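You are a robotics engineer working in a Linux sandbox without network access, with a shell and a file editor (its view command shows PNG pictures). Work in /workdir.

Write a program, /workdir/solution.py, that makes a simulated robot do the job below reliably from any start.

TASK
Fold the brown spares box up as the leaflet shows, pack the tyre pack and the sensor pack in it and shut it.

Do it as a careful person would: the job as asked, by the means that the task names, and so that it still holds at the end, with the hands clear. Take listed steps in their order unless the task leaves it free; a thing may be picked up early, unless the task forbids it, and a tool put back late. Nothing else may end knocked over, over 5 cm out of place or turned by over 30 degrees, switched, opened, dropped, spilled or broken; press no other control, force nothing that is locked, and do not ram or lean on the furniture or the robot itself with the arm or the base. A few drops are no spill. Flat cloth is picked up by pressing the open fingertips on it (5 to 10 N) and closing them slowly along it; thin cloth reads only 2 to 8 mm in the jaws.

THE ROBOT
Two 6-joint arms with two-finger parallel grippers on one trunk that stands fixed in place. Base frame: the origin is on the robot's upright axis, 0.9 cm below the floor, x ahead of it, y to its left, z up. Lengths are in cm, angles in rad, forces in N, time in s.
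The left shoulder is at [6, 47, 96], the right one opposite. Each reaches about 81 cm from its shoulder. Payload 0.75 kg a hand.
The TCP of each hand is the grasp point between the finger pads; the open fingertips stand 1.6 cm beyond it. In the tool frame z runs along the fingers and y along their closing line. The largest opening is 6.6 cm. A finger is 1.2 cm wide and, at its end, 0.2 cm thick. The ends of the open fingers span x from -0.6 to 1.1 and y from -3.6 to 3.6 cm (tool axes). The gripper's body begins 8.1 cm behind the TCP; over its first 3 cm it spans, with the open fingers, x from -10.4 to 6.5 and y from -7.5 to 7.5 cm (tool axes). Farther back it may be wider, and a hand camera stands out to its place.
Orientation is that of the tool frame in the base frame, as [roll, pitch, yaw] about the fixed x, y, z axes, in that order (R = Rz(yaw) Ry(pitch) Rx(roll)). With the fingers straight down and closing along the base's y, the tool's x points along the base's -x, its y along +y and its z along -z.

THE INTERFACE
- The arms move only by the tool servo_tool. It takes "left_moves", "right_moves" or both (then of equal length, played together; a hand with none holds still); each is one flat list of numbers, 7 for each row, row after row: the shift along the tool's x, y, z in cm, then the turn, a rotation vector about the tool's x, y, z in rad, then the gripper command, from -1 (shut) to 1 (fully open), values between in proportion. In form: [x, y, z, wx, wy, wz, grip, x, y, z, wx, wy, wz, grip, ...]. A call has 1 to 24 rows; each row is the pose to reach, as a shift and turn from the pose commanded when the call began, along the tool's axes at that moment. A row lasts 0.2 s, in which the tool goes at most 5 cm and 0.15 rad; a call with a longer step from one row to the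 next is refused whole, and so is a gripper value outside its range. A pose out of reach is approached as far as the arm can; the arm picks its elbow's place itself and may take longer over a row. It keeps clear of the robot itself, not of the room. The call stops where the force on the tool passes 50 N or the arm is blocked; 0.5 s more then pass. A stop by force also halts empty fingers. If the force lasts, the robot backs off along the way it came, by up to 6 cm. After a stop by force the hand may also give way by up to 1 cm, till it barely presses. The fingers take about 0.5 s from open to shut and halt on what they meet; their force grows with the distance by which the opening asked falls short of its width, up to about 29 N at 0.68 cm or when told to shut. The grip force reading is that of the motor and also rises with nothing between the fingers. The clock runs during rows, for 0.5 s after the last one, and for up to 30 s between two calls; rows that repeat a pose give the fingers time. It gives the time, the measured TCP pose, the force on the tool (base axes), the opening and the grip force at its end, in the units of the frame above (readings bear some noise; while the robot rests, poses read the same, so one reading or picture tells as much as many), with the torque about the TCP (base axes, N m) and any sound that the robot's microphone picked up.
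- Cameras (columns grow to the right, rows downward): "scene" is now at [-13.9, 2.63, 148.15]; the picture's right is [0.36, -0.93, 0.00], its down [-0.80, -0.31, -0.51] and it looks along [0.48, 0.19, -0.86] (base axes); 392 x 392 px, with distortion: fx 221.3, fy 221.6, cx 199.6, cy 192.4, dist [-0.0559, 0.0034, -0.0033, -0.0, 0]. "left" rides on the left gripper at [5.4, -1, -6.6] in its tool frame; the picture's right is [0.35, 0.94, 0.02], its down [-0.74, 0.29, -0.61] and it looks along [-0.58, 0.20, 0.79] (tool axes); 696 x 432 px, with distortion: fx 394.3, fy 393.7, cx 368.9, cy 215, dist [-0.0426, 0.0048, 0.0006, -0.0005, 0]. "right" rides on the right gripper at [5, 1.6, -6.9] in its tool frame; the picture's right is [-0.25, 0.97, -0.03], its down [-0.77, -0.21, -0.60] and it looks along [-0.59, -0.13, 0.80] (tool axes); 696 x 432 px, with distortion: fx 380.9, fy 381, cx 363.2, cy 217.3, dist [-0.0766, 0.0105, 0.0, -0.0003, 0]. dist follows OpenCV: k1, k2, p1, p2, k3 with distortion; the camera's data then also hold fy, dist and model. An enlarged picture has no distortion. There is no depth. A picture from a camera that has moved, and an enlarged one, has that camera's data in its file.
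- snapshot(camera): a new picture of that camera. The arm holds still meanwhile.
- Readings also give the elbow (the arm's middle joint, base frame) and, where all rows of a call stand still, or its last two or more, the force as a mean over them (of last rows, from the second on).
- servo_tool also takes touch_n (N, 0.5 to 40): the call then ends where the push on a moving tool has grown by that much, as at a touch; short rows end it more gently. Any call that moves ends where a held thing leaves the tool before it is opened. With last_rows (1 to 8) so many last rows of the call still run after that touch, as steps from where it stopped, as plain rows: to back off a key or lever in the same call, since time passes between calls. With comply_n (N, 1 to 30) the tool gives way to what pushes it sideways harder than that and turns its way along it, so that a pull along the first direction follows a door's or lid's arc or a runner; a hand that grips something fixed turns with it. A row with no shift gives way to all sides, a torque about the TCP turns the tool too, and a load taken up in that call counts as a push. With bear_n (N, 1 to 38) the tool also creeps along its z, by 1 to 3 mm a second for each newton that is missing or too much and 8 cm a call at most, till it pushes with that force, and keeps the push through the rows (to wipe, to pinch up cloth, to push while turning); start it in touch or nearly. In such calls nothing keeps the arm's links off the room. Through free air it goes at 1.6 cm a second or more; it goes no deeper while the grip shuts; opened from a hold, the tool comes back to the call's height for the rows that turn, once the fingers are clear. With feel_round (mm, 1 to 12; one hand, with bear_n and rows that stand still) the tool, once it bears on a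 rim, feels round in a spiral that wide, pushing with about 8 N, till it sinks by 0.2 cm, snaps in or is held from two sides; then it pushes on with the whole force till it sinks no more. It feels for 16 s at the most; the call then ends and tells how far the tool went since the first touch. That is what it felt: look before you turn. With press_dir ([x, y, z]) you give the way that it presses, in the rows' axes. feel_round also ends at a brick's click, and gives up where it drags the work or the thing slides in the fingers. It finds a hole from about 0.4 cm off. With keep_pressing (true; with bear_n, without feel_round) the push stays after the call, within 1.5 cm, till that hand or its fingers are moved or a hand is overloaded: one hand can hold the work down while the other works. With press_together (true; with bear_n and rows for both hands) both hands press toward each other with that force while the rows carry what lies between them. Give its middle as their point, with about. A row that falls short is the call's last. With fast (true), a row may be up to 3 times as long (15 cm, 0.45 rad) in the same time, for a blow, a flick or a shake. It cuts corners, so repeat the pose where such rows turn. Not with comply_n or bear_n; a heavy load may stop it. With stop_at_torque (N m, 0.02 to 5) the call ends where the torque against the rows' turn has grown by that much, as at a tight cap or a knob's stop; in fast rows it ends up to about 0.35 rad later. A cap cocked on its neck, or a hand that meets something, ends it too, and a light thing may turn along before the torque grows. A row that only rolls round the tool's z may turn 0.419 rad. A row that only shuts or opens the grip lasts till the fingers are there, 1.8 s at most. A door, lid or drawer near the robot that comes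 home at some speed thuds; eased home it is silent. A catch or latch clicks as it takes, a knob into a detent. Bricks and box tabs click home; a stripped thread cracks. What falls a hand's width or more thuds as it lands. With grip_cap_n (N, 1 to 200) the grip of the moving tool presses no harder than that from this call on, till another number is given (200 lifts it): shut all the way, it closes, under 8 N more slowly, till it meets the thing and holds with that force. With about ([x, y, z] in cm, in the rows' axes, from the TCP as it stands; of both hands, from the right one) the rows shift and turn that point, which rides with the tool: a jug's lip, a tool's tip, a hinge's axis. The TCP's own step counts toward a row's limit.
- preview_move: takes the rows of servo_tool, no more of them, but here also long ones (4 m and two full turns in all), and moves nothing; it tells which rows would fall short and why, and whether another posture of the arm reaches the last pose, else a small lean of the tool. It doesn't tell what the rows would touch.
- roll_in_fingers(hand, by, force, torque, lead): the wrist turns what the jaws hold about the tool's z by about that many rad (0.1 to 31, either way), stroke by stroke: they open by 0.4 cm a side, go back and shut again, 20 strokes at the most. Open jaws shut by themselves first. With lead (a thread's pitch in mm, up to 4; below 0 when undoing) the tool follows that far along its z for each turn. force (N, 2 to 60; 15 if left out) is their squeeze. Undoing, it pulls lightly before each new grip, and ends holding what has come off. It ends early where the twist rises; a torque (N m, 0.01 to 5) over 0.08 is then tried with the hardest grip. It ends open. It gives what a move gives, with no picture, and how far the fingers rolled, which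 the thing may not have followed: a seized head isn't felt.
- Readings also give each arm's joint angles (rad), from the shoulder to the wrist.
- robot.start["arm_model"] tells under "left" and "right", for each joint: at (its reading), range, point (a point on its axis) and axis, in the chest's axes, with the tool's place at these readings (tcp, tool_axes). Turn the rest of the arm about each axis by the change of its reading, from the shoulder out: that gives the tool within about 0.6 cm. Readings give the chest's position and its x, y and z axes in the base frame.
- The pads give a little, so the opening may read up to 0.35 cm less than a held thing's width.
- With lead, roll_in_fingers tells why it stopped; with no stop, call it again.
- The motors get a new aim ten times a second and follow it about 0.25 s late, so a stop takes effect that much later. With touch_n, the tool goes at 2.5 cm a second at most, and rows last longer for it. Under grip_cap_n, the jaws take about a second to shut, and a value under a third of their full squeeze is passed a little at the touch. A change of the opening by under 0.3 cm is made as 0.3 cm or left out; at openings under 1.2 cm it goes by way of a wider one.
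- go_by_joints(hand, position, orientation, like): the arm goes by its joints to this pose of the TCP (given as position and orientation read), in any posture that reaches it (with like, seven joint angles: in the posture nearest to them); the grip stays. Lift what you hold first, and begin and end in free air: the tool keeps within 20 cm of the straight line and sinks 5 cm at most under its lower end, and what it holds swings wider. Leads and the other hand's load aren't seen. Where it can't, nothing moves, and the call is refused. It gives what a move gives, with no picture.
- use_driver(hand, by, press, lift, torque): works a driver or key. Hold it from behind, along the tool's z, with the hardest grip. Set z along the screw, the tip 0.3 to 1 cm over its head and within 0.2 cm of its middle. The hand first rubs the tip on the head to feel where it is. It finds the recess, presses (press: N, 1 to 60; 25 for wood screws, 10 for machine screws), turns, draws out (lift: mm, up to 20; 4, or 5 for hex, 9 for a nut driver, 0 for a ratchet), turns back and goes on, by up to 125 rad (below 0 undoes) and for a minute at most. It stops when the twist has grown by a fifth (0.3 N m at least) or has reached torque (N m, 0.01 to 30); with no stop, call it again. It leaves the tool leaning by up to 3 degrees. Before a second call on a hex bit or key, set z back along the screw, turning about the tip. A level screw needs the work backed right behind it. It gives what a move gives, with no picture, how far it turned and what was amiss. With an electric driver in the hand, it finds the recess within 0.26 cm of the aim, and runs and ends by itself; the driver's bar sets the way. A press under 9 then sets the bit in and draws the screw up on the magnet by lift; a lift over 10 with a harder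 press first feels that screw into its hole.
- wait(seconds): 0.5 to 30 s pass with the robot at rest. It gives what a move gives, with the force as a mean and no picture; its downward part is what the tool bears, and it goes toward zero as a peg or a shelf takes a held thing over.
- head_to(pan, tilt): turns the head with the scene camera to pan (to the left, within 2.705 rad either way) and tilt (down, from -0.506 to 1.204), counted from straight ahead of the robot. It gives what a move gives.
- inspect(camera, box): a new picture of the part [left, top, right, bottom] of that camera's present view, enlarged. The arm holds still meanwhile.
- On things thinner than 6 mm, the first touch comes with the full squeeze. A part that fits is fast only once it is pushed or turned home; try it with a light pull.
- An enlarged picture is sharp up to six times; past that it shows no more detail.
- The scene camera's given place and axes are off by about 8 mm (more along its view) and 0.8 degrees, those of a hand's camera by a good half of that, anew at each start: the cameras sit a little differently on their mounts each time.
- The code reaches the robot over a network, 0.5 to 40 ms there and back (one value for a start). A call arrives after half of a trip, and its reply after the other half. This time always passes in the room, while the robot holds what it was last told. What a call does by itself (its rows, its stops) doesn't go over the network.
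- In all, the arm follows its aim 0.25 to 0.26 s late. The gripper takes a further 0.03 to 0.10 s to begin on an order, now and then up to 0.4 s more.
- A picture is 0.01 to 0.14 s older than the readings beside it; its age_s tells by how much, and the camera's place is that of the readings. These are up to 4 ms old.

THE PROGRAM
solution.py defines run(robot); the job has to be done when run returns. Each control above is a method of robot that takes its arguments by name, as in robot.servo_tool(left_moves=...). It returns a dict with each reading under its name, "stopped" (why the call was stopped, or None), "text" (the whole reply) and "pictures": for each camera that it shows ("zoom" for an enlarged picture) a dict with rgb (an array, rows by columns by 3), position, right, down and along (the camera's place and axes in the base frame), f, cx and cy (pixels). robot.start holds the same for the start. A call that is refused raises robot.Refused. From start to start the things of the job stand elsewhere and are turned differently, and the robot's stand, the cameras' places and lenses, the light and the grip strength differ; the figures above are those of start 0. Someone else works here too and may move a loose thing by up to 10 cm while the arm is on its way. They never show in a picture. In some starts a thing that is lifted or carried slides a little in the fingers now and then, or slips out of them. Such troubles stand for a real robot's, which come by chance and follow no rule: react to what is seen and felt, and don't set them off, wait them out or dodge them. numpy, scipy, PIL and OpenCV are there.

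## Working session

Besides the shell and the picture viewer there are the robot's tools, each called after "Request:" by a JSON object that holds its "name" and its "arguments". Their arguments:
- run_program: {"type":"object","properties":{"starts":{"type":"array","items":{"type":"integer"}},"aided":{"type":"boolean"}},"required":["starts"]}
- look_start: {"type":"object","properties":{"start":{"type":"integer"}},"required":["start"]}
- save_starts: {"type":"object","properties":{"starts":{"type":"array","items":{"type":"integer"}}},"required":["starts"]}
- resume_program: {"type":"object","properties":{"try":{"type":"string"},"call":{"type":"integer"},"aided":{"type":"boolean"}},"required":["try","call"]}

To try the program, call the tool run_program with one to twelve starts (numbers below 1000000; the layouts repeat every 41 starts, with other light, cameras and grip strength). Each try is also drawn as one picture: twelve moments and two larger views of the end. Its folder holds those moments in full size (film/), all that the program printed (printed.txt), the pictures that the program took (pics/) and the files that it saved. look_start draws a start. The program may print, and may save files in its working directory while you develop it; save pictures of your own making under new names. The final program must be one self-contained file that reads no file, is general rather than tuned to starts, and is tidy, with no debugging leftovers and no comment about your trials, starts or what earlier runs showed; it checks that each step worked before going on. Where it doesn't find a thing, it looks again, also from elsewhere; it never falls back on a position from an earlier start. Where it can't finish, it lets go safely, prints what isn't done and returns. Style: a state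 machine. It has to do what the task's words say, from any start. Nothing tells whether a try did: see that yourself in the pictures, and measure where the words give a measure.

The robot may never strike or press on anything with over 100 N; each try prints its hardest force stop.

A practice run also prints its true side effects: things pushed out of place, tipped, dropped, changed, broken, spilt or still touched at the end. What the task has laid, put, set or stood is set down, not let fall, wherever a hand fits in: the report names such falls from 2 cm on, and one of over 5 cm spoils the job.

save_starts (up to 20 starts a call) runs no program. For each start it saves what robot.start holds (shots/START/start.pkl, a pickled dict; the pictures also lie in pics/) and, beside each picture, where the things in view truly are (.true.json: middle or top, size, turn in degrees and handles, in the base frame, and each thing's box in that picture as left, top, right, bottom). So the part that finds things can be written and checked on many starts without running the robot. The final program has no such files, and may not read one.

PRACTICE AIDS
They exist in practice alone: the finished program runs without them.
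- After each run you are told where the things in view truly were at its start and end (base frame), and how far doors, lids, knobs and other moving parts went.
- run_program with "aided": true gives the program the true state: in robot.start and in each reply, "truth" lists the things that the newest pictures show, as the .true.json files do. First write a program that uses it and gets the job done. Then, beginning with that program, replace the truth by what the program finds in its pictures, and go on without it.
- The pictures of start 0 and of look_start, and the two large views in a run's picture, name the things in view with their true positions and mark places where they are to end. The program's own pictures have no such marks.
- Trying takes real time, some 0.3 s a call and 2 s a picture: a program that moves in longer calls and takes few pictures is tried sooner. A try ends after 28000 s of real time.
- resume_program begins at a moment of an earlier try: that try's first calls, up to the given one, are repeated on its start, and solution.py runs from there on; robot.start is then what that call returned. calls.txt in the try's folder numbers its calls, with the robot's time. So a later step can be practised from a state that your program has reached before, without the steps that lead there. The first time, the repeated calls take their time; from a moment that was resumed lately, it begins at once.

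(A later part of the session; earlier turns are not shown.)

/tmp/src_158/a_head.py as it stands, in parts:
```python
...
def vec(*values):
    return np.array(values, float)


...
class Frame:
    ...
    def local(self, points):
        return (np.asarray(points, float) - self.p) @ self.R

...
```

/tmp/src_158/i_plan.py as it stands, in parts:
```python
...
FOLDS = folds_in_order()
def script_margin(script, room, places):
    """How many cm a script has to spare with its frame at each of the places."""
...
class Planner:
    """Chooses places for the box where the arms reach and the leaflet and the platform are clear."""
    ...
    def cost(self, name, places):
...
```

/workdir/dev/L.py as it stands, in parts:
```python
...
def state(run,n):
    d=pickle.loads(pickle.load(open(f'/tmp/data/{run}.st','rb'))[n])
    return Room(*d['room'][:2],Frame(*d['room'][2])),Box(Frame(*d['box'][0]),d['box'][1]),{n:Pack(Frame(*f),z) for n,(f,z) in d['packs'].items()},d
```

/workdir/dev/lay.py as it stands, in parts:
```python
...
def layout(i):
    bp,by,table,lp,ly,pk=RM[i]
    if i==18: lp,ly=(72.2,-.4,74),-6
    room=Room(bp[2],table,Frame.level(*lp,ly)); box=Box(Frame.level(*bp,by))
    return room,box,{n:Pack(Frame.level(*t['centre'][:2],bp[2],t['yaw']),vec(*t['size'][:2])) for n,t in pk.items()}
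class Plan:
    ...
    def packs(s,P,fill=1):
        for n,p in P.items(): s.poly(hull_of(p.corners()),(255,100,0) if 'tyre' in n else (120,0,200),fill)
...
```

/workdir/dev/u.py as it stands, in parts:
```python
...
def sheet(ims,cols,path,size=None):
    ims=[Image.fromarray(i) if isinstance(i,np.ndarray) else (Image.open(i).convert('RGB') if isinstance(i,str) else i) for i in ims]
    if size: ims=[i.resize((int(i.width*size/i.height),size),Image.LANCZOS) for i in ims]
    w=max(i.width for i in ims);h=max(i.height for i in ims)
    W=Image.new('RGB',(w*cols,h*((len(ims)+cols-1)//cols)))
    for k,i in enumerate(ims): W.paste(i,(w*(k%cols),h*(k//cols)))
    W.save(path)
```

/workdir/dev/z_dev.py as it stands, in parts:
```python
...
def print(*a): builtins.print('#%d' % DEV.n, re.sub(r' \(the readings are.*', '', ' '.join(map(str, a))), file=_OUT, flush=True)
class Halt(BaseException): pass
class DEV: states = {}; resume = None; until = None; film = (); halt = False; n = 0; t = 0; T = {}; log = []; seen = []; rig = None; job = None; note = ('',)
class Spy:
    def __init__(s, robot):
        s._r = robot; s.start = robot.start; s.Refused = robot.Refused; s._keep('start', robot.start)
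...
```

Request:
{"name": "run_program", "arguments": {"starts": [28,29], "aided": true}}

```text
start 28: the program ran to its end; ended at 408 s after 318 calls; force stops 0; side effects: none; picture: runs/159_start28/film.png
truly, at the start (base frame, cm): brown spares box middle [29.6, 6.2, 73.6], turned 24.0 degrees; tyre pack middle [32.1, -24.0, 74.4], turned 92.0 degrees; brown spares box inside top [29.5, 6.4, 73.8], turned 24.0 degrees; sensor pack middle [35.5, -35.8, 74.4], turned -83.0 degrees; brown spares box front wall middle [34.2, -4.1, 73.6], turned to -0.0 degrees (shut 90.0, open 0.0); brown spares box wall top middle [35.4, -6.9, 73.6], turned to -0.0 degrees (shut 90.0, open 0.0); brown spares box right front ear middle [44.5, 0.5, 73.6], turned to -0.0 degrees (shut 90.0, open 0.0); brown spares box right side middle [39.9, 10.8, 73.6], turned to -0.0 degrees (shut 90.0, open 0.0); brown spares box inner wall middle [36.6, -9.6, 73.6], turned to -0.0 degrees (shut 90.0, open 0.0); brown spares box left front ear middle [23.8, -8.7, 73.6], turned to -0.0 degrees (shut 90.0, open 0.0); spares box leaflet middle [57.8, 10.7, 86.7], turned -88.0 degrees; brown spares box left side middle [19.2, 1.6, 73.6], turned to 0.0 degrees (shut 90.0, open 0.0); brown spares box back wall middle [25.0, 16.6, 73.6], turned to -0.0 degrees (shut 90.0, open 0.0); brown spares box right back ear middle [35.4, 21.1, 73.6], turned to 0.0 degrees (shut 90.0, open 0.0); brown spares box lid middle [20.6, 26.4, 73.6], turned to -0.0 degrees (shut 90.0, open 0.0); brown spares box right lid wing middle [29.9, 30.9, 73.6], turned to 0.0 degrees (shut 90.0, open 0.0)
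truly, at the end (base frame, cm): brown spares box middle [35.2, -13.8, 73.6], turned 0.0 degrees; tyre pack middle [44.1, -44.1, 74.4], turned 4.0 degrees; brown spares box inside top [35.2, -13.7, 73.8], turned 0.0 degrees; sensor pack middle [29.9, -44.2, 74.4], turned -173.0 degrees; brown spares box inner wall middle [35.2, -31.1, 73.7], turned to -0.0 degrees (shut 90.0, open 0.0); brown spares box wall top middle [35.2, -28.2, 73.7], turned to -0.0 degrees (shut 90.0, open 0.0); brown spares box front wall middle [35.2, -25.2, 73.6], turned to 0.7 degrees (shut 90.0, open 0.0); brown spares box left front ear middle [23.9, -25.1, 73.7], turned to 0.7 degrees (shut 90.0, open 0.0); brown spares box lid flap middle [35.2, 16.0, 83.2], turned to 0.9 degrees (shut 90.0, open 0.0); brown spares box right front ear middle [46.1, -25.1, 74.9], turned to 0.3 degrees (shut 90.0, open 0.0)
truly, parts that move: brown spares box front wall turns from 90 (shut) to 0 (open) degrees: -0 at the start, -0.1 to 6.4 on the way, 0.7 at the end; brown spares box wall top turns from 90 (shut) to 0 (open) degrees: -0 at the start, -0 to -0 on the way, -0 at the end; brown spares box right front ear turns from 90 (shut) to 0 (open) degrees: -0 at the start, -1.4 to 0.3 on the way, 0.3 at the end; brown spares box right side turns from 90 (shut) to 0 (open) degrees: -0 at the start, -0 to 54.6 on the way, 28.8 at the end; brown spares box inner wall turns from 90 (shut) to 0 (open) degrees: -0 at the start, -0 to -0 on the way, -0 at the end; brown spares box left front ear turns from 90 (shut) to 0 (open) degrees: -0 at the start, -0 to 0.7 on the way, 0.7 at the end; brown spares box left side turns from 90 (shut) to 0 (open) degrees: 0 at the start, 0 to 0.1 on the way, 0.1 at the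 end; brown spares box back wall turns from 90 (shut) to 0 (open) degrees: -0 at the start, -0.4 to 5.6 on the way, -0.3 at the end

start 29: the program ran to its end; ended at 1576 s after 1359 calls; force stops 0; side effects: sensor pack on the floor; picture: runs/159_start29/film.png
truly, at the start (base frame, cm): brown spares box middle [35.0, 19.4, 74.4], turned 40.0 degrees; tyre pack middle [42.0, -10.8, 75.1], turned 130.0 degrees; brown spares box inside top [34.9, 19.5, 74.5], turned 40.0 degrees; sensor pack middle [53.7, -2.1, 75.1], turned -39.0 degrees; brown spares box right side middle [43.6, 26.7, 74.4], turned to -0.0 degrees (shut 90.0, open 0.0); brown spares box right back ear middle [36.3, 35.3, 74.4], turned to 0.0 degrees (shut 90.0, open 0.0); brown spares box back wall middle [27.6, 28.0, 74.4], turned to -0.0 degrees (shut 90.0, open 0.0); brown spares box right front ear middle [50.9, 18.1, 74.4], turned to -0.0 degrees (shut 90.0, open 0.0); brown spares box front wall middle [42.3, 10.8, 74.4], turned to -0.0 degrees (shut 90.0, open 0.0); brown spares box left front ear middle [33.7, 3.5, 74.4], turned to -0.0 degrees (shut 90.0, open 0.0); brown spares box right lid wing middle [28.2, 43.1, 74.4], turned to 0.0 degrees (shut 90.0, open 0.0); brown spares box wall top middle [44.3, 8.5, 74.4], turned to -0.0 degrees (shut 90.0, open 0.0); brown spares box left side middle [26.4, 12.0, 74.4], turned to -0.0 degrees (shut 90.0, open 0.0); brown spares box lid middle [20.6, 36.2, 74.4], turned to 0.0 degrees (shut 90.0, open 0.0); spares box leaflet middle [49.4, 55.4, 87.5], turned -42.0 degrees; brown spares box inner wall middle [46.2, 6.2, 74.4], turned to -0.0 degrees (shut 90.0, open 0.0)
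truly, at the end (base frame, cm): brown spares box middle [45.7, -9.7, 74.4], turned 23.0 degrees; tyre pack middle [66.0, -19.8, 75.1], turned -120.0 degrees; brown spares box inside top [45.6, -9.5, 74.5], turned 23.0 degrees; spares box leaflet middle [49.4, 55.4, 87.5], turned -42.0 degrees; brown spares box lid flap middle [33.6, 18.3, 82.6], turned to -1.5 degrees (shut 90.0, open 0.0); brown spares box left front ear middle [43.7, -19.6, 77.1], turned to 89.6 degrees (shut 90.0, open 0.0); brown spares box wall top middle [49.0, -17.4, 79.7], turned to 83.6 degrees (shut 90.0, open 0.0); brown spares box front wall middle [49.1, -17.7, 77.0], turned to 89.5 degrees (shut 90.0, open 0.0); brown spares box left side middle [37.7, -13.1, 77.1], turned to 89.3 degrees (shut 90.0, open 0.0); brown spares box inner wall middle [48.8, -17.0, 77.1], turned to 95.6 degrees (shut 90.0, open 0.0); brown spares box right lid wing middle [46.6, 14.0, 78.6], turned to 12.0 degrees (shut 90.0, open 0.0)
truly, parts that move: brown spares box right side turns from 90 (shut) to 0 (open) degrees: -0 at the start, -0 to 140.9 on the way, 89.3 at the end; brown spares box right back ear turns from 90 (shut) to 0 (open) degrees: 0 at the start, -13 to 152.2 on the way, 90 at the end; brown spares box back wall turns from 90 (shut) to 0 (open) degrees: -0 at the start, -6.1 to 5.8 on the way, -0.6 at the end; brown spares box right front ear turns from 90 (shut) to 0 (open) degrees: -0 at the start, -13 to 138 on the way, 89.6 at the end; brown spares box front wall turns from 90 (shut) to 0 (open) degrees: -0 at the start, -0 to 90.7 on the way, 89.5 at the end; brown spares box left front ear turns from 90 (shut) to 0 (open) degrees: -0 at the start, -27 to 148.7 on the way, 89.6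 at the end; brown spares box right lid wing turns from 90 (shut) to 0 (open) degrees: 0 at the start, 0 to 28.7 on the way, 12 at the end; brown spares box wall top turns from 90 (shut) to 0 (open) degrees: -0 at the start, -0 to 98.5 on the way, 83.6 at the end
```

```bash
cd /workdir && dev/o 2 90; cat dev/lay.py dev/L.py
```

```text
== 159_start28
#82 cal [-0.32  0.27 -0.09  0.16]
#82 leaflet [49. 10.] 4
#87 at 29.3 6.3 24 > clear s[ 35. -36.]
#102 > clear t[ 32. -24.]
#117 > shift 34 -16 6
#134 at 33.2 -10.9 6 > shift 34 -16 0
#151 at 33.6 -17.1 -0 > calibrate t[ 44. -44.]
#226 cal [-0.22  0.14 -0.27 -0.04]
#226 leaflet [49. 10.] 4
#229 > lid
#249 LID=30 at 33.6 -17.5 -1 > shift 32 8 0
#262 at 32.8 7.8 0 > far side lift
#281 fS=26 fW=14 at 33.3 7.9 1 > shift 35 -14 0
#294 at 35.1 -13.9 -0 > near side lift
#294 fold: the hands have no room for the next step
#298 > near side lift
#298 fold: the hands have no room for the next step
#302 nW=-5(0) > near side lift
#302 fold: the hands have no room for the next step
#306 > near side lift
#306 fold: the hands have no room for the next step
#310 > near side lift
#310 fold: the hands have no room for the next step
#314 > near side lift
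#314 fold: the hands have no room for the next step
#318 > near side lift
#318 Stopped, because "near side lift" was tried too often. Not done: near side lift, far side, near side, near back ear, far back ear, near front ear, far front ear, near side trim, far side trim, front wall lift, front
#318 sim 396 real 345 cpu 49
== 159_start29
#22 one view is left out: the left hand has no clear way
#77 cal [ 0.16  0.02 -0.08  0.77]
#77 leaflet [43. 49.] 48
#82 at 35.2 19.5 41 > clear t[ 42. -10.]
#97 > clear s[54. -2.]
#107 > clear t[ 63. -17.]
#120 > clear t[ 61. -18.]
#133 > clear s[46. -8.]
#148 > shift 39 0 18
#165 at 37.3 3.1 30 > clear s[ 50. -23.]
#178 > clear s[ 51. -26.]
#191 > clear s[ 52. -23.]
#204 > clear s[ 51. -24.]
#217 > shift 46 -8 24
#227   MSG ['heard: thud']
#250 at 47.0 -8.8 22 > calibrate t[ 66. -19.]
#325 cal [ 0.38  0.08 -0.06  0.6 ]
#325 leaflet [43. 48.] 48
#338 > shift 36 4 -12
#338 shift: too many indices for array: array is 1-dimensional, but 2 were indexed
#350 > shift 36 4 -12
#377 at 36.1 4.1 -2 > calibrate t[ 66. -19.]
#386 one view is left out: the left hand has no clear way
#446 cal [ 0.17  0.15 -0.08  0.64]
#446 leaflet [43. 48.] 48
#461 > shift 45 -6 18
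#489 at 44.8 -6.1 23 > calibrate t[ 66. -19.]
#564 cal [ 0.34  0.07 -0.12  0.62]
#564 leaflet [43. 48.] 48
#569 > lid
#604 LID=30 at 45.3 -6.6 22 > shift 46 -6 0
#630 at 46.5 -5.8 1 > far side lift
#645 refused right [ 0.39  0.92  0.97 -2.28 -0.95  1.95] [-0.14 -0.33  2.11  0.06  1.4  -0.12]
#667 fS=33(29) fW=16 > near side lift
#700 nS=20 nW=4(9) LID=26 at 45.9 -5.8 -1 > shift 42 10 0
#728 fS=28 at 43.1 5.9 -1 > far side
#758 fS=86 at 42.6 6.3 4 > near side
#788 nS=85 nB=-12 nF=-12 > near back ear
#816 nB=93 > far back ear
#849 fS=83 fB=92 LID=24 > near front ear
#878 nS=81 nF=90 > far front ear
#907 fF=83 > shift 46 -8 18
#938 at 47.3 -9.3 9 > front wall lift
#971 FW=18 at 47.6 -9.2 11 > front
#1004 FW=26(22) WT=53 > roll
#1031   MSG ['heard: click, click']
#1055 nS=88 fS=89 fF=82(90) FW=90 WT=80 IW=98 at 47.6 -8.9 11 > lock
#1079 WT=80(91) IW=98(89) > near wing lift
#1112 nW=33 LID=29 at 47.7 -8.5 10 > shift 46 -10 24
#1137 at 46.4 -9.8 24 > shift 46 -10 24
#1160 at 46.0 -9.5 24 > shift 46 -10 24
#1184 > shift 46 -10 24
#1208 WT=81(86) IW=98(93) > shift 46 -10 24
#1232 > shift 46 -10 24
#1260 > shift 46 -10 24
#1285 > shift 46 -10 24
#1308 > shift 46 -10 24
#1335 > shift 46 -10 24
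#1359 LID=26 > shift 46 -10 24
#1359 Stopped, because "shift" was tried too often. Not done: near wing, far wing, back wall lift, flap, back wall, shut, tyre pack, sensor pack.
#1359 sim 1575 real 1335 cpu 143
import sys; sys.path.insert(0,'/workdir/dev')
from L import *
RM=pickle.load(open('/workdir/dev/rooms.pkl','rb'))
def layout(i):
    bp,by,table,lp,ly,pk=RM[i]
    if i==18: lp,ly=(72.2,-.4,74),-6
    room=Room(bp[2],table,Frame.level(*lp,ly)); box=Box(Frame.level(*bp,by))
    return room,box,{n:Pack(Frame.level(*t['centre'][:2],bp[2],t['yaw']),vec(*t['size'][:2])) for n,t in pk.items()}
class Plan:
    S=2.6
    def __init__(s,room,title):
        s.im=np.full((int(80*s.S),int(125*s.S),3),255,np.uint8); s.poly(room.table,(200,230,200),1)
        s.poly(room.leaflet([[0,-21,0],[0,21,0],[19,21,0],[19,-21,0]]),(170,170,170),1); s.poly([[17.7,-70],[17.7,70],[0,70],[0,-70]],(90,90,90),1)
        for h in SIDE: cv2.circle(s.im,tuple(s.px([shoulder(h)])[0].tolist()),int(58*s.S),(0,0,255),1,cv2.LINE_AA)
        cv2.putText(s.im,str(title),(3,14),0,.5,(0,0,0))
    def px(s,P): P=np.array(P,float); return (np.c_[55-P[:,1],90-P[:,0]]*s.S).round().astype(np.int32)
    def poly(s,P,c,fill=0,closed=True): cv2.fillPoly(s.im,[s.px(P)],c,cv2.LINE_AA) if fill else cv2.polylines(s.im,[s.px(P)],closed,c,1,cv2.LINE_AA)
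    def box(s,b,c=(220,170,100),fill=1):
        for n in PANELS: s.poly(b.frames[n](PANELS[n].outline),c,fill)
    def packs(s,P,fill=1):
        for n,p in P.items(): s.poly(hull_of(p.corners()),(255,100,0) if 'tyre' in n else (120,0,200),fill)
if __name__=='__main__':
    ims=[]
    for i in range(20):
        room,box,P=layout(i); p=Plan(room,i); p.box(box); p.packs(P); ims.append(p.im)
    sheet(ims,5,'/tmp/a.png')
# loads the program's sources for offline work
import sys,glob,pickle,json,os,time,types
sys.path.insert(0,'/workdir/dev')
from u import load,sheet
for _f in sorted(glob.glob('/workdir/src/[a-y]_*.py')): exec(compile(open(_f).read(),_f,'exec'))
np.set_printoptions(precision=2,suppress=True,linewidth=170)
if os.path.exists('/tmp/a.png'): os.remove('/tmp/a.png')
def draw(pic,*sets,scale=1):
    im=np.clip(pic.rgb*(1-.3*pic.covered[...,None]*vec(0,1,1)),0,255).astype(np.uint8); im=cv2.resize(im,None,fx=scale,fy=scale,interpolation=cv2.INTER_CUBIC)
    for P,c in zip(sets,[(255,0,0),(0,0,255),(255,255,0),(0,255,255),(255,0,255)]):
        for x in pic.project(P): cv2.circle(im,tuple(np.clip(((x+.5)*scale-.5)*8,-9999,99999).round().astype(int).tolist()),7,c,-1,cv2.LINE_AA,3)
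    return im
def truth(i):
    T={}
    for f in glob.glob(f'/workdir/shots/{i}/pics/*.true.json'):
        for t in json.load(open(f))['things']: T[t['name']]=t
    return T
def tplace(t,dz=None): return Frame.level(*t['centre'][:2],t['foot_top_z'][0],t['yaw'])
def logs(pat):
    for f in sorted(glob.glob(f'/tmp/data/{pat}*.pkl')):
        L=pickle.load(open(f,'rb'))
        for e in L:
            e['cam'],p=list(e['pics'].items())[0]; p['rgb']=cv2.imdecode(p['rgb'],1); e['pic']=p; e['note']=e['note'] or ('',)
        yield os.path.basename(f)[:-4],L
class DEV: T={}; seen=[]
_s=open('/workdir/dev/z_dev.py').read(); exec(_s[_s.index('def true_place'):_s.index('_run =')])
def tp(e): DEV.T=e['T']; DEV.seen=e['seen']; return true_place()
def fake(e,cal=False):
    r=dict(e['readings']); r['pictures']={e['cam']:e['pic']}
    rig=Rig(types.SimpleNamespace(start=r,snapshot=lambda **k:r,Refused=KeyError))
    if cal:
        for h,a in rig.arms.items(): a.zero_errors,a.camera_error=e['cal'][h]
    return rig
def spic(e):
    p=Picture(e['pic']); p.camera=p.camera@Frame(*e['se2']) if 'se2' in e else Frame(*e['scene_error'])@p.camera; return p
def ebox(e): return Box(Frame.level(*e['box'][0],e['box'][1]),e['box'][2])
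def state(run,n):
    d=pickle.loads(pickle.load(open(f'/tmp/data/{run}.st','rb'))[n])
    return Room(*d['room'][:2],Frame(*d['room'][2])),Box(Frame(*d['box'][0]),d['box'][1]),{n:Pack(Frame(*f),z) for n,(f,z) in d['packs'].items()},d
```

```bash
cd /workdir && cat src/b_arm.py; sed -n 1,60p src/c_box.py
```

```text
# ---------------------------------------------------------------- the arms

SIDE = {'left': 1, 'right': -1}
OTHER = {'left': 'right', 'right': 'left'}
JOINT_LOW = vec(-3.054, -1.815, 0.035, -3.054, -1.832, -3.054)
JOINT_HIGH = vec(3.054, 1.221, 3.106, 3.054, 2.199, 3.054)
UPPER_ARM, FOREARM, HAND = vec(6, 0, 30), 30.0, 20.0
FINGERTIP = vec(0.15, 0, 1.6)

# How far each soft joint gives: per N m of weight, per N m of push, and to its own friction.
JOINT_SAG = np.radians([0, 0.172, 0.11, 1.5, 0.85, 0])
JOINT_GIVE = np.radians([0.85, 0.25, 0.27, 1.5, 0.85, 2.5])
JOINT_LAG = np.radians([0.29, 0.62, 0.45, 0.1, 0.1, 0.33])
JOINT_REVERSAL_TORQUE = vec(0.15, 0.5, 0.35, 0.05, 0.05, 0.05)

# Outer corners of the gripper's body and the wrist, in tool axes from the fingertips.
HAND_HULL = np.array([[6.5, 0, -8.3], [-10.4, 2.2, -9.7], [-10.4, -2.2, -9.7], [-11, 0, -14],
                      *itertools.product((-2, 2), (-7.5, 7.5), (-9.7,)),
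                      *itertools.product((-3, 3), (-3.5, 3.5), (-21.6,))])
OPEN_HAND_HULL = np.r_[HAND_HULL, [[0, 3.6, 0], [0, -3.6, 0]]]


def shoulder(hand):
    return vec(6, 47 * SIDE[hand], 96)


def links(hand, joints):
    """The tool's frame, and a point on and the direction of each joint's axis."""
    roll = -SIDE[hand] * EZ
    spans = (0 * EZ, UPPER_ARM, FOREARM * EZ, 0 * EZ, 0 * EZ, HAND * EZ)
    p, R, points, axes = shoulder(hand), np.eye(3), [], []
    for axis, angle, span in zip((roll, EY, EY, roll, EY, roll), joints, spans):
        points.append(p)
        axes.append(R @ axis)
        R = R @ about(axis, angle)
        p = p + R @ span
    return Frame(p, R), np.array(points), np.array(axes)


def solve_arm(hand, tips, R):
    """Joint angles for fingertip poses (arrays of them too), and the reach left to spare."""
    roll = -SIDE[hand]
    wrist = tips - R @ (FINGERTIP + HAND * EZ) - shoulder(hand)
    upper, crank = norm(UPPER_ARM), np.arctan2(UPPER_ARM[0], UPPER_ARM[2])
    bend = np.arccos(np.clip(
        (norm(wrist) ** 2 - upper ** 2 - FOREARM ** 2) / (2 * upper * FOREARM), -1, 1))
    swing = np.arctan2(wrist[..., 1], wrist[..., 0])
    lift = (np.arctan2(norm(wrist[..., :2]), wrist[..., 2]) - crank
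            - np.arctan2(FOREARM * np.sin(bend), upper + FOREARM * np.cos(bend)))
    rest = about(EY, -(lift + bend + crank)) @ about(EZ, -swing) @ R
    joints = np.stack([roll * swing, lift, bend + crank,
                       roll * np.arctan2(rest[..., 1, 2], rest[..., 0, 2]),
                       np.arccos(np.clip(rest[..., 2, 2], -1, 1)),
                       roll * np.arctan2(rest[..., 2, 1], -rest[..., 2, 0])], -1)
    return joints, upper + FOREARM - norm(wrist)


def with_wrist_flipped(joints):
    """The other posture for the same pose: the wrist bent the other way."""
    return (joints * (1, 1, 1, 1, -1, 1) + np.pi * vec(1, 1, 1, 2, 1, 2)) % (2 * np.pi) - np.pi


def posture_margins(hand, tips, R):
    """Roughly how many cm a run of poses stays from full stretch, limits and a straight wrist.

    The run goes along the last axis of the poses. The margins are for the plain wrist, then for
    the flipped one.
    """
    plain, spare = solve_arm(hand, tips, R)
    common = np.minimum.reduce([spare - 0.6, 25 * (2.7 - plain[..., 2]), 15 * (plain[..., 4] - 0.1)])
    margins = []
    for joints in (plain, with_wrist_flipped(plain)):
        to_limit = np.minimum(joints - JOINT_LOW, JOINT_HIGH - joints).min(-1)
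        wraps = np.ptp(joints, axis=-2).max(-1) > 4.5
        margins.append(np.minimum(common, 25 * (to_limit - 0.08)).min(-1) - 20 * wraps)
    return np.array(margins)


def weight_torques(tool, points, axes):
    top, elbow, wrist = points[0], points[2], points[3]
    masses = [(1, (top + elbow) / 2, 0.8), (2, elbow + 0.35 * (wrist - elbow), 0.35),
              (3, elbow + 0.8 * (wrist - elbow), 0.45), (4, wrist + tool.R @ vec(0, 0, 4), 0.2),
              (5, wrist + tool.R @ vec(-1.5, 0, 9), 0.6)]
    torques = np.zeros(6)
    for joint, centre, kg in masses:
        torques[:joint + 1] -= np.cross(axes, centre - points)[:joint + 1, 2] * kg * 0.0981
    return torques


def attitude(heading, tilt, bank=0):
    """Fingers down with their tips leading toward `heading` by `tilt`, and to its left by `bank`.

    The jaws close across the heading.
    """
    return turn(EZ, heading) @ turn(EX, bank) @ turn(EY, 180 - tilt)


def tip_drop(R):
    """How far the lowest corner of a leaning fingertip lies under its middle."""
    return 0.45 * abs(R[2, 0]) + 0.2 * abs(R[2, 1])


@dataclass(frozen=True)
class Key:
    """A key pose: the point between the fingertips, the tool's axes, its opening and its push."""
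    p: np.ndarray
    R: np.ndarray
    opening: float = 0.0
    push: np.ndarray = field(default_factory=lambda: np.zeros(3))

    def placed(self, frame):
        return Key(frame(self.p), frame.R @ self.R, self.opening, frame.R @ self.push)

    def pushing(self, *push):
        return replace(self, push=vec(*push))

    def opened(self, opening):
        return Key(self.p, self.R, opening)

    def raised_to(self, height):
        return Key(vec(*self.p[:2], height), self.R, self.opening)

    def toward(self, other, part):
        return Key(self.p + part * (other.p - self.p),
                   self.R @ rotation(part * rotvec(self.R.T @ other.R)),
                   self.opening + part * (other.opening - self.opening),
                   self.push + part * (other.push - self.push))


def stacked(keys):
    return np.array([key.p for key in keys]), np.array([key.R for key in keys])


class Arm:
    """One arm's calibration, and the commands that bring its true fingertips to a key pose."""

    def __init__(self, hand):
        self.hand = hand
        self.zero_errors = np.zeros(6)
        self.camera_error = np.zeros(6)
        self.read_joints = self.aimed_joints = self.commanded = self.key = None
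        self.friction_side = np.zeros(6)
        self.flipped = False

    def tool(self):
        return links(self.hand, self.read_joints + self.zero_errors)[0]

    def choose_wrist(self, keys):
        plain, flipped = posture_margins(self.hand, *stacked(keys))
        self.flipped = plain < min(flipped, 2.5)

    def joints_for(self, key):
        joints, spare = solve_arm(self.hand, key.p, key.R)
        joints = (with_wrist_flipped(joints) if self.flipped else joints) - self.zero_errors
        if spare <= 0 or (joints < JOINT_LOW).any() or (joints > JOINT_HIGH).any():
            raise Trouble(f'the {self.hand} hand cannot reach {key.p.round(1)}')
        return joints

    def command_for(self, key, push_change=np.zeros(3)):
        """The tool pose to ask for, so that weight, friction and push leave the tips at `key`."""
        joints = self.joints_for(key)
        tool, points, axes = links(self.hand, joints)
        levers = np.cross(axes, tool(FINGERTIP) - points) / 100
        drive = ((joints - self.aimed_joints) / np.radians(0.08)
                 + levers @ push_change / JOINT_REVERSAL_TORQUE)
        self.friction_side = np.clip(self.friction_side + drive, -1, 1)
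        self.aimed_joints = joints
        return links(self.hand, joints - JOINT_SAG * weight_torques(tool, points, axes)
                     + JOINT_LAG * self.friction_side + JOINT_GIVE * (levers @ key.push))[0]


# ---------------------------------------------------------------- the box

CARD = 0.3
HALF_BASE = 8.65
SIDE_HEIGHT = 5.27
EAR_HINGE = 8.3
WALL_HEIGHT = 5.3
WALL_TOP = 0.68
INNER_WALL = 5.02
LID_LENGTH = 16.25
HALF_LID = 8.2
WING_WIDTH = 4.42
LID_HINGE = HALF_BASE + WALL_HEIGHT
FLAP_WIDTH = 4.3
TABS = 2
SLOTS = vec(-4.74, -7.94, CARD), vec(4.74, -7.94, CARD)
BLANK_MIDDLE = vec(0, 6.7, CARD)
ACROSS = {'near': -1, 'far': 1}
ALONG = {'front': -1, 'back': 1}


@dataclass(frozen=True)
class Panel:
    """A panel as it lies in the flat blank. Its outline begins and ends on its crease."""
    parent: str
    outward: np.ndarray
    outline: np.ndarray

    def rim(self, spacing=0.35):
        """Points along the outline in the middle of the card, and the outline's direction."""
        points, directions = [], []
        for a, b in zip(self.outline[:-1], self.outline[1:]):
            length = norm(b - a)
            for reach in np.arange(0.3, length - 0.25, spacing):
                points.append(a + (b - a) * reach / length)
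                directions.append((b - a) / length)
        return np.array(points), np.array(directions)


def cut_blank():
    def panel(parent, outward, corners, flip=(1, 1)):
        return Panel(parent, outward, np.c_[np.array(corners) * flip, [CARD / 2] * len(corners)])

    def mirrored(*half):
        return [*half, *((-u, v) for u, v in reversed(half))]

    panels = {
        'base': panel('', EY, mirrored((8.65, -8.65), (8.65, 8.65))),
        'front wall': panel('base', -EY, mirrored((8.77, -8.65), (8.77, -13.97))),
        'wall top': panel('front wall', -EY, mirrored((8.35, -13.97), (8.35, -14.65))),
        'inner wall': panel('wall top', -EY, mirrored(
            (8.35, -14.65), (8.08, -19.67), (6.5, -19.67), (6.3, -19.97), (3.2, -19.97),
            (3, -19.67))),
        'back wall': panel('base', EY, mirrored((8.62, 8.65), (8.62, 13.95))),
        'lid': panel('back wall', EY, mirrored((8.2, 13.95), (8.2, 30.2))),
        'flap': panel('lid', EY, mirrored((7.67, 30.2), (6.5, 34.5))),
    }
    for side, s in ACROSS.items():
        panels[f'{side} side'] = panel(
            'base', s * EX, [(8.65, -8.3), (13.92, -8.3), (13.92, 8.3), (8.65, 8.3)], (s, 1))
```

```bash
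cd /workdir && cat > /tmp/t1.py <<'E'
import sys; sys.path.insert(0,'/workdir/dev')
from lay import *
ims=[]
for run,n in (('159_start28',294),('159_start29',1184),('159_start29',217)):
    room,box,P,d=state(run,n); pl=Planner(room)
    print(run,room.table.round(0).tolist(),room.leaflet.p,room.leaflet.yaw,box.place.p,box.place.yaw)
    p=Plan(room,run); p.box(box); p.packs(P); ims.append(p.im)
    if n==217: continue
    for name in FOLDS:
        c=pl.costs[name]; k=c.argmin(); q=pl.places[k]
        m=max(script_margin(s,room,[box.place])[0] for s in pl.scripts[name]); m2=max(script_margin(s,room,[box.place])[0] for s in FOLDS[name].scripts(box.angles))
        M=np.max([script_margin(s,room,pl.places) for s in pl.scripts[name]],0)
        print('%-16s best %.1f at %.1f %.0f %.0f  n<100: %d n<3: %d  here: %.1f margin %.2f actual %.2f  | max margin %.1f, n>0 %d'%(name,c[k],*q.p[:2],q.yaw,(c<100).sum(),(c<3).sum(),pl.cost(name,[box.place])[0],m,m2,M.max(),(M>0).sum()))
sheet(ims,3,'/tmp/a.png')
for i in range(20):
    room,box,P=layout(i); Lf=room.leaflet
    print(i,'leaf',Lf.p[:2].round(),round(Lf.yaw),'robot',Lf.local(vec(0,0,0))[:2].round(),'box',Lf.local(box.place.p)[:2].round(),round(box.place.yaw-Lf.yaw),'packs',[Lf.local(p.place.p)[:2].round().tolist() for p in P.values()],'table',Lf.local(np.c_[room.table,0*room.table[:,0]])[:,:2].min(0).round(),Lf.local(np.c_[room.table,0*room.table[:,0]])[:,:2].max(0).round())
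E
python3 /tmp/t1.py
```

```text
159_start28 [[80.0, -50.0], [83.0, -46.0], [80.0, 65.0], [78.0, 67.0], [24.0, 66.0], [24.0, -51.0], [39.0, -52.0]] [49.   10.4  73.21] 4.0 [ 35.07 -13.92  73.21] -0.10587001005191772
lid              best 2.2 at 33.8 -16 0  n<100: 42 n<3: 3  here: 5.9 margin 5.49 actual 5.49  | max margin 5.7, n>0 597
far side lift    best 6.1 at 32.5 8 0  n<100: 4 n<3: 0  here: 272.6 margin -3.90 actual -3.90  | max margin 4.4, n>0 129
near side lift   best 112.0 at 37.5 -16 0  n<100: 0 n<3: 0  here: 118.8 margin -1.62 actual -1.62  | max margin 5.5, n>0 209
far side         best 0.9 at 35.0 -14 6  n<100: 133 n<3: 32  here: 0.6 margin 3.65 actual 3.67  | max margin 5.1, n>0 901
near side        best 2.1 at 38.8 -10 12  n<100: 89 n<3: 7  here: 119.2 margin -1.55 actual -2.25  | max margin 4.9, n>0 1025
near back ear    best 2.6 at 37.5 -12 6  n<100: 189 n<3: 5  here: 4.1 margin 0.70 actual 1.18  | max margin 4.8, n>0 933
far back ear     best 0.8 at 37.5 -16 12  n<100: 248 n<3: 66  here: 1.4 margin 1.93 actual 1.44  | max margin 5.1, n>0 765
near front ear   best 0.7 at 37.5 -14 12  n<100: 172 n<3: 66  here: 1.9 margin 1.74 actual 1.11  | max margin 5.4, n>0 996
far front ear    best 0.7 at 37.5 -14 12  n<100: 260 n<3: 109  here: 0.1 margin 3.96 actual 3.96  | max margin 5.4, n>0 1152
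near side trim   best 1.1 at 37.5 -12 12  n<100: 133 n<3: 10  here: 111.4 margin -0.42 actual -2.25  | max margin 5.0, n>0 1181
far side trim    best 0.8 at 36.2 -14 6  n<100: 241 n<3: 76  here: 0.1 margin 3.72 actual 3.67  | max margin 5.8, n>0 1058
front wall lift  best 0.8 at 36.2 -12 6  n<100: 255 n<3: 125  here: 0.4 margin 4.30 actual 4.30  | max margin 6.6, n>0 809
front            best 0.5 at 38.8 -16 12  n<100: 189 n<3: 104  here: 0.1 margin 6.64 actual 6.64  | max margin 7.0, n>0 670
roll             best 0.5 at 37.5 -16 12  n<100: 258 n<3: 130  here: 0.1 margin 3.87 actual 3.87  | max margin 5.3, n>0 1053
lock             best 0.1 at 38.8 -16 12  n<100: 280 n<3: 191  here: 0.1 margin 8.46 actual 8.46  | max margin 9.9, n>0 1785
near wing lift   best 0.9 at 33.8 -16 -6  n<100: 72 n<3: 10  here: 6.2 margin 0.04 actual 0.26  | max margin 7.5, n>0 784
far wing lift    best 0.5 at 35.0 2 6  n<100: 142 n<3: 73  here: 136.9 margin -3.52 actual -3.21  | max margin 7.4, n>0 560
near wing        best 6.6 at 32.5 -16 -12  n<100: 14 n<3: 0  here: 114.9 margin -1.20 actual -1.68  | max margin 4.9, n>0 256
far wing         best 1.3 at 37.5 -16 12  n<100: 119 n<3: 37  here: 113.1 margin -0.95 actual -1.38  | max margin 4.1, n>0 278
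back wall lift   best 0.3 at 37.5 -4 6  n<100: 265 n<3: 146  here: 106.9 margin -0.06 actual -0.36  | max margin 7.0, n>0 471
flap             best 0.2 at 37.5 -10 6  n<100: 431 n<3: 262  here: 0.6 margin 1.78 actual 1.78  | max margin 9.1, n>0 963
back wall        best 0.1 at 38.8 -16 12  n<100: 438 n<3: 279  here: 0.1 margin 7.32 actual 7.32  | max margin 8.2, n>0 757
shut             best 0.1 at 38.8 -16 12  n<100: 297 n<3: 180  here: 0.8 margin 1.66 actual 1.66  | max margin 7.0, n>0 543
159_start29 [[50.0, -30.0], [90.0, -4.0], [90.0, 32.0], [46.0, 94.0], [24.0, 94.0], [24.0, 5.0], [48.0, -30.0]] [43.4 48.4 74.1] 48.00000000000001 [46.07 -9.56 74.1 ] 24.342815770838005
lid              best 1.8 at 46.2 -8 24  n<100: 71 n<3: 9  here: 1.2 margin 2.39 actual 3.62  | max margin 7.6, n>0 1018
far side lift    best 9.9 at 46.2 -6 0  n<100: 3 n<3: 0  here: 190.6 margin -6.93 actual -6.93  | max margin 7.5, n>0 466
near side lift   best 3.8 at 46.2 -4 0  n<100: 20 n<3: 0  here: 115.4 margin -1.25 actual -1.25  | max margin 6.9, n>0 233
far side         best 1.2 at 45.0 4 -24  n<100: 480 n<3: 266  here: 6.7 margin 0.73 actual 3.46  | max margin 7.0, n>0 1713
near side        best 0.9 at 45.0 10 0  n<100: 495 n<3: 331  here: 1.5 margin 2.33 actual 2.33  | max margin 7.0, n>0 1340
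near back ear    best 0.9 at 46.2 8 0  n<100: 470 n<3: 282  here: 7.4 margin 0.02 actual 1.03  | max margin 6.3, n>0 1146
far back ear     best 0.9 at 46.2 8 0  n<100: 457 n<3: 255  here: 1.2 margin 3.21 actual 3.12  | max margin 5.4, n>0 1586
near front ear   best 1.0 at 46.2 6 -6  n<100: 420 n<3: 231  here: 1.2 margin 3.33 actual 3.23  | max margin 6.3, n>0 1187
far front ear    best 1.4 at 46.2 2 0  n<100: 408 n<3: 171  here: 122.1 margin -1.93 actual 3.11  | max margin 5.4, n>0 1569
near side trim   best 0.7 at 46.2 12 12  n<100: 515 n<3: 367  here: 1.5 margin 2.33 actual 2.33  | max margin 7.7, n>0 1501
far side trim    best 1.1 at 46.2 4 -24  n<100: 496 n<3: 306  here: 3.4 margin 1.93 actual 1.93  | max margin 7.6, n>0 1736
front wall lift  best 1.1 at 42.5 10 18  n<100: 175 n<3: 96  here: 6.5 margin 0.21 actual 0.21  | max margin 7.4, n>0 728
front            best 1.8 at 43.8 -6 24  n<100: 41 n<3: 8  here: 6.5 margin 0.18 actual -22.22  | max margin 7.8, n>0 793
roll             best 0.9 at 45.0 2 -18  n<100: 239 n<3: 108  here: 0.7 margin 2.82 actual 2.82  | max margin 6.6, n>0 1264
lock             best 0.1 at 45.0 6 -12  n<100: 462 n<3: 349  here: 0.4 margin 10.40 actual 10.40  | max margin 11.6, n>0 1811
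near wing lift   best 0.3 at 46.2 2 -6  n<100: 142 n<3: 73  here: 111.3 margin -0.80 actual -0.73  | max margin 11.7, n>0 844
far wing lift    best 0.6 at 45.0 -2 18  n<100: 110 n<3: 59  here: 0.4 margin 6.20 actual 6.20  | max margin 10.4, n>0 913
near wing        best 8.3 at 46.2 -10 24  n<100: 3 n<3: 0  here: 108.8 margin -0.19 actual -0.19  | max margin 6.1, n>0 409
far wing         best 0.6 at 46.2 -4 24  n<100: 92 n<3: 50  here: 0.4 margin 5.17 actual 5.17  | max margin 7.3, n>0 783
back wall lift   best 0.7 at 42.5 0 12  n<100: 67 n<3: 27  here: 111.8 margin -0.84 actual -0.91  | max margin 6.9, n>0 447
flap             best 0.3 at 46.2 2 -12  n<100: 341 n<3: 201  here: 120.6 margin -2.00 actual -2.00  | max margin 10.3, n>0 1297
back wall        best 0.5 at 45.0 0 12  n<100: 143 n<3: 76  here: 2.8 margin 0.93 actual 0.93  | max margin 8.7, n>0 856
shut             best 0.9 at 45.0 -6 18  n<100: 87 n<3: 28  here: 0.5 margin 2.19 actual 2.19  | max margin 7.9, n>0 737
159_start29 [[51.0, -30.0], [66.0, -22.0], [90.0, -4.0], [90.0, 33.0], [47.0, 94.0], [24.0, 94.0], [24.0, 5.0], [48.0, -29.0]] [43.4  48.8  74.14] 48.00000000000001 [37.29  3.06 74.14] 29.494176068372315
0 leaf [67. 21.] 10 robot [-70.  -9.] box [-27.  12.] 13 packs [[-14.0, -12.0], [-34.0, -22.0]] table [-48. -48.] [24. 73.]
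1 leaf [71. 20.] -4 robot [-70. -25.] box [-24. -12.] -5 packs [[-35.0, -50.0], [-31.0, -37.0]] table [-49. -75.] [23. 46.]
2 leaf [51. 25.] 4 robot [-53. -22.] box [-21.  -5.] 2 packs [[-17.0, -29.0], [-5.0, -33.0]] table [-32. -61.] [39. 64.]
3 leaf [67. -0.] -8 robot [-66.  -9.] box [-25.  -0.] -2 packs [[-5.0, -32.0], [-28.0, -32.0]] table [-43. -61.] [24. 59.]
4 leaf [61. 27.] -2 robot [-60. -29.] box [-16. -20.] 17 packs [[-24.0, -56.0], [-7.0, -50.0]] table [-39. -76.] [31. 50.]
5 leaf [66. 22.] 24 robot [-69.   7.] box [-23.  17.] -10 packs [[-27.0, -16.0], [-19.0, -16.0]] table [-54. -49.] [37. 77.]
6 leaf [55. 28.] -6 robot [-51. -33.] box [-22. -13.] 1 packs [[-19.0, -43.0], [-7.0, -46.0]] table [-37. -72.] [40. 55.]
7 leaf [53. 23.] 16 robot [-57.  -7.] box [-19.  -2.] -5 packs [[-20.0, -26.0], [-30.0, -36.0]] table [-46. -68.] [39. 59.]
8 leaf [57.  4.] -14 robot [-55. -18.] box [-23.  -0.] -15 packs [[-16.0, -24.0], [-17.0, -34.0]] table [-40. -55.] [37. 65.]
9 leaf [55. 28.] 6 robot [-58. -22.] box [-19. -22.] 9 packs [[-15.0, -54.0], [-7.0, -43.0]] table [-36. -70.] [32. 51.]
10 leaf [51. 25.] 4 robot [-52. -22.] box [-24. -13.] 0 packs [[-0.0, -31.0], [-14.0, -50.0]] table [-32. -67.] [36. 48.]
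11 leaf [58. 22.] 6 robot [-60. -16.] box [-22.  -9.] 19 packs [[-9.0, -34.0], [-24.0, -45.0]] table [-40. -65.] [35. 62.]
12 leaf [73. 19.] -12 robot [-67. -34.] box [-24.  -2.] -3 packs [[-34.0, -26.0], [-16.0, -45.0]] table [-49. -60.] [25. 62.]
13 leaf [59.  4.] 4 robot [-59.   0.] box [-26.   7.] -20 packs [[-30.0, -20.0], [-10.0, -24.0]] table [-38. -55.] [34. 73.]
14 leaf [57. 26.] -20 robot [-45. -44.] box [-16. -21.] 12 packs [[-10.0, -52.0], [7.0, -29.0]] table [-46. -80.] [46. 49.]
15 leaf [59. 30.] 6 robot [-62. -23.] box [-25. -16.] -8 packs [[-6.0, -41.0], [-18.0, -47.0]] table [-43. -70.] [34. 49.]
16 leaf [57. 19.] 0 robot [-57. -19.] box [-25. -11.] 6 packs [[-7.0, -34.0], [-32.0, -40.0]] table [-33. -66.] [33. 55.]
17 leaf [61. -1.] 2 robot [-61.   3.] box [-20.   8.] 1 packs [[-31.0, -16.0], [-11.0, -17.0]] table [-39. -45.] [29. 73.]
18 leaf [72. -0.] -6 robot [-72.  -7.] box [-33.   0.] 12 packs [[-29.0, -27.0], [-34.0, -39.0]] table [-50. -51.] [20. 67.]
19 leaf [57. 13.] 22 robot [-58.   9.] box [-25.   8.] -17 packs [[-41.0, -38.0], [-22.0, -20.0]] table [-53. -58.] [32. 66.]
```

View /tmp/a.png

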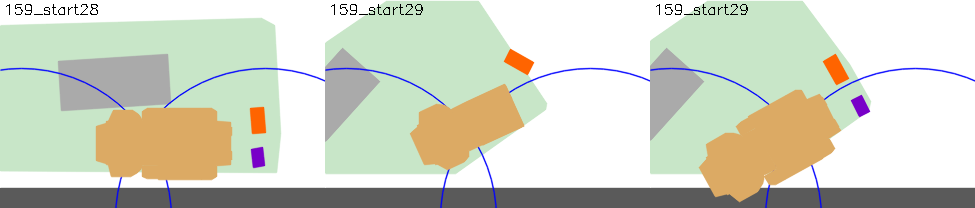

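Request:
{"name": "save_starts", "arguments": {"starts": [20,21,22,23,24,25,26,27,28,29,30,31,32,33,34,35,36,37]}}

```text
shots/20: start.pkl, pics/000_scene.true.json, pics/000_right.true.json, pics/000_left.true.json
shots/21: start.pkl, pics/000_scene.true.json, pics/000_right.true.json, pics/000_left.true.json
shots/22: start.pkl, pics/000_scene.true.json, pics/000_right.true.json, pics/000_left.true.json
shots/23: start.pkl, pics/000_scene.true.json, pics/000_right.true.json, pics/000_left.true.json
shots/24: start.pkl, pics/000_scene.true.json, pics/000_right.true.json, pics/000_left.true.json
shots/25: start.pkl, pics/000_scene.true.json, pics/000_right.true.json, pics/000_left.true.json
shots/26: start.pkl, pics/000_scene.true.json, pics/000_right.true.json, pics/000_left.true.json
shots/27: start.pkl, pics/000_scene.true.json, pics/000_right.true.json, pics/000_left.true.json
shots/28: start.pkl, pics/000_scene.true.json, pics/000_right.true.json, pics/000_left.true.json
shots/29: start.pkl, pics/000_scene.true.json, pics/000_right.true.json, pics/000_left.true.json
shots/30: start.pkl, pics/000_scene.true.json, pics/000_right.true.json, pics/000_left.true.json
shots/31: start.pkl, pics/000_scene.true.json, pics/000_right.true.json, pics/000_left.true.json
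shots/32: start.pkl, pics/000_scene.true.json, pics/000_right.true.json, pics/000_left.true.json
shots/33: start.pkl, pics/000_scene.true.json, pics/000_right.true.json, pics/000_left.true.json
shots/34: start.pkl, pics/000_scene.true.json, pics/000_right.true.json, pics/000_left.true.json
shots/35: start.pkl, pics/000_scene.true.json, pics/000_right.true.json, pics/000_left.true.json
shots/36: start.pkl, pics/000_scene.true.json, pics/000_right.true.json, pics/000_left.true.json
shots/37: start.pkl, pics/000_scene.true.json, pics/000_right.true.json, pics/000_left.true.json
```

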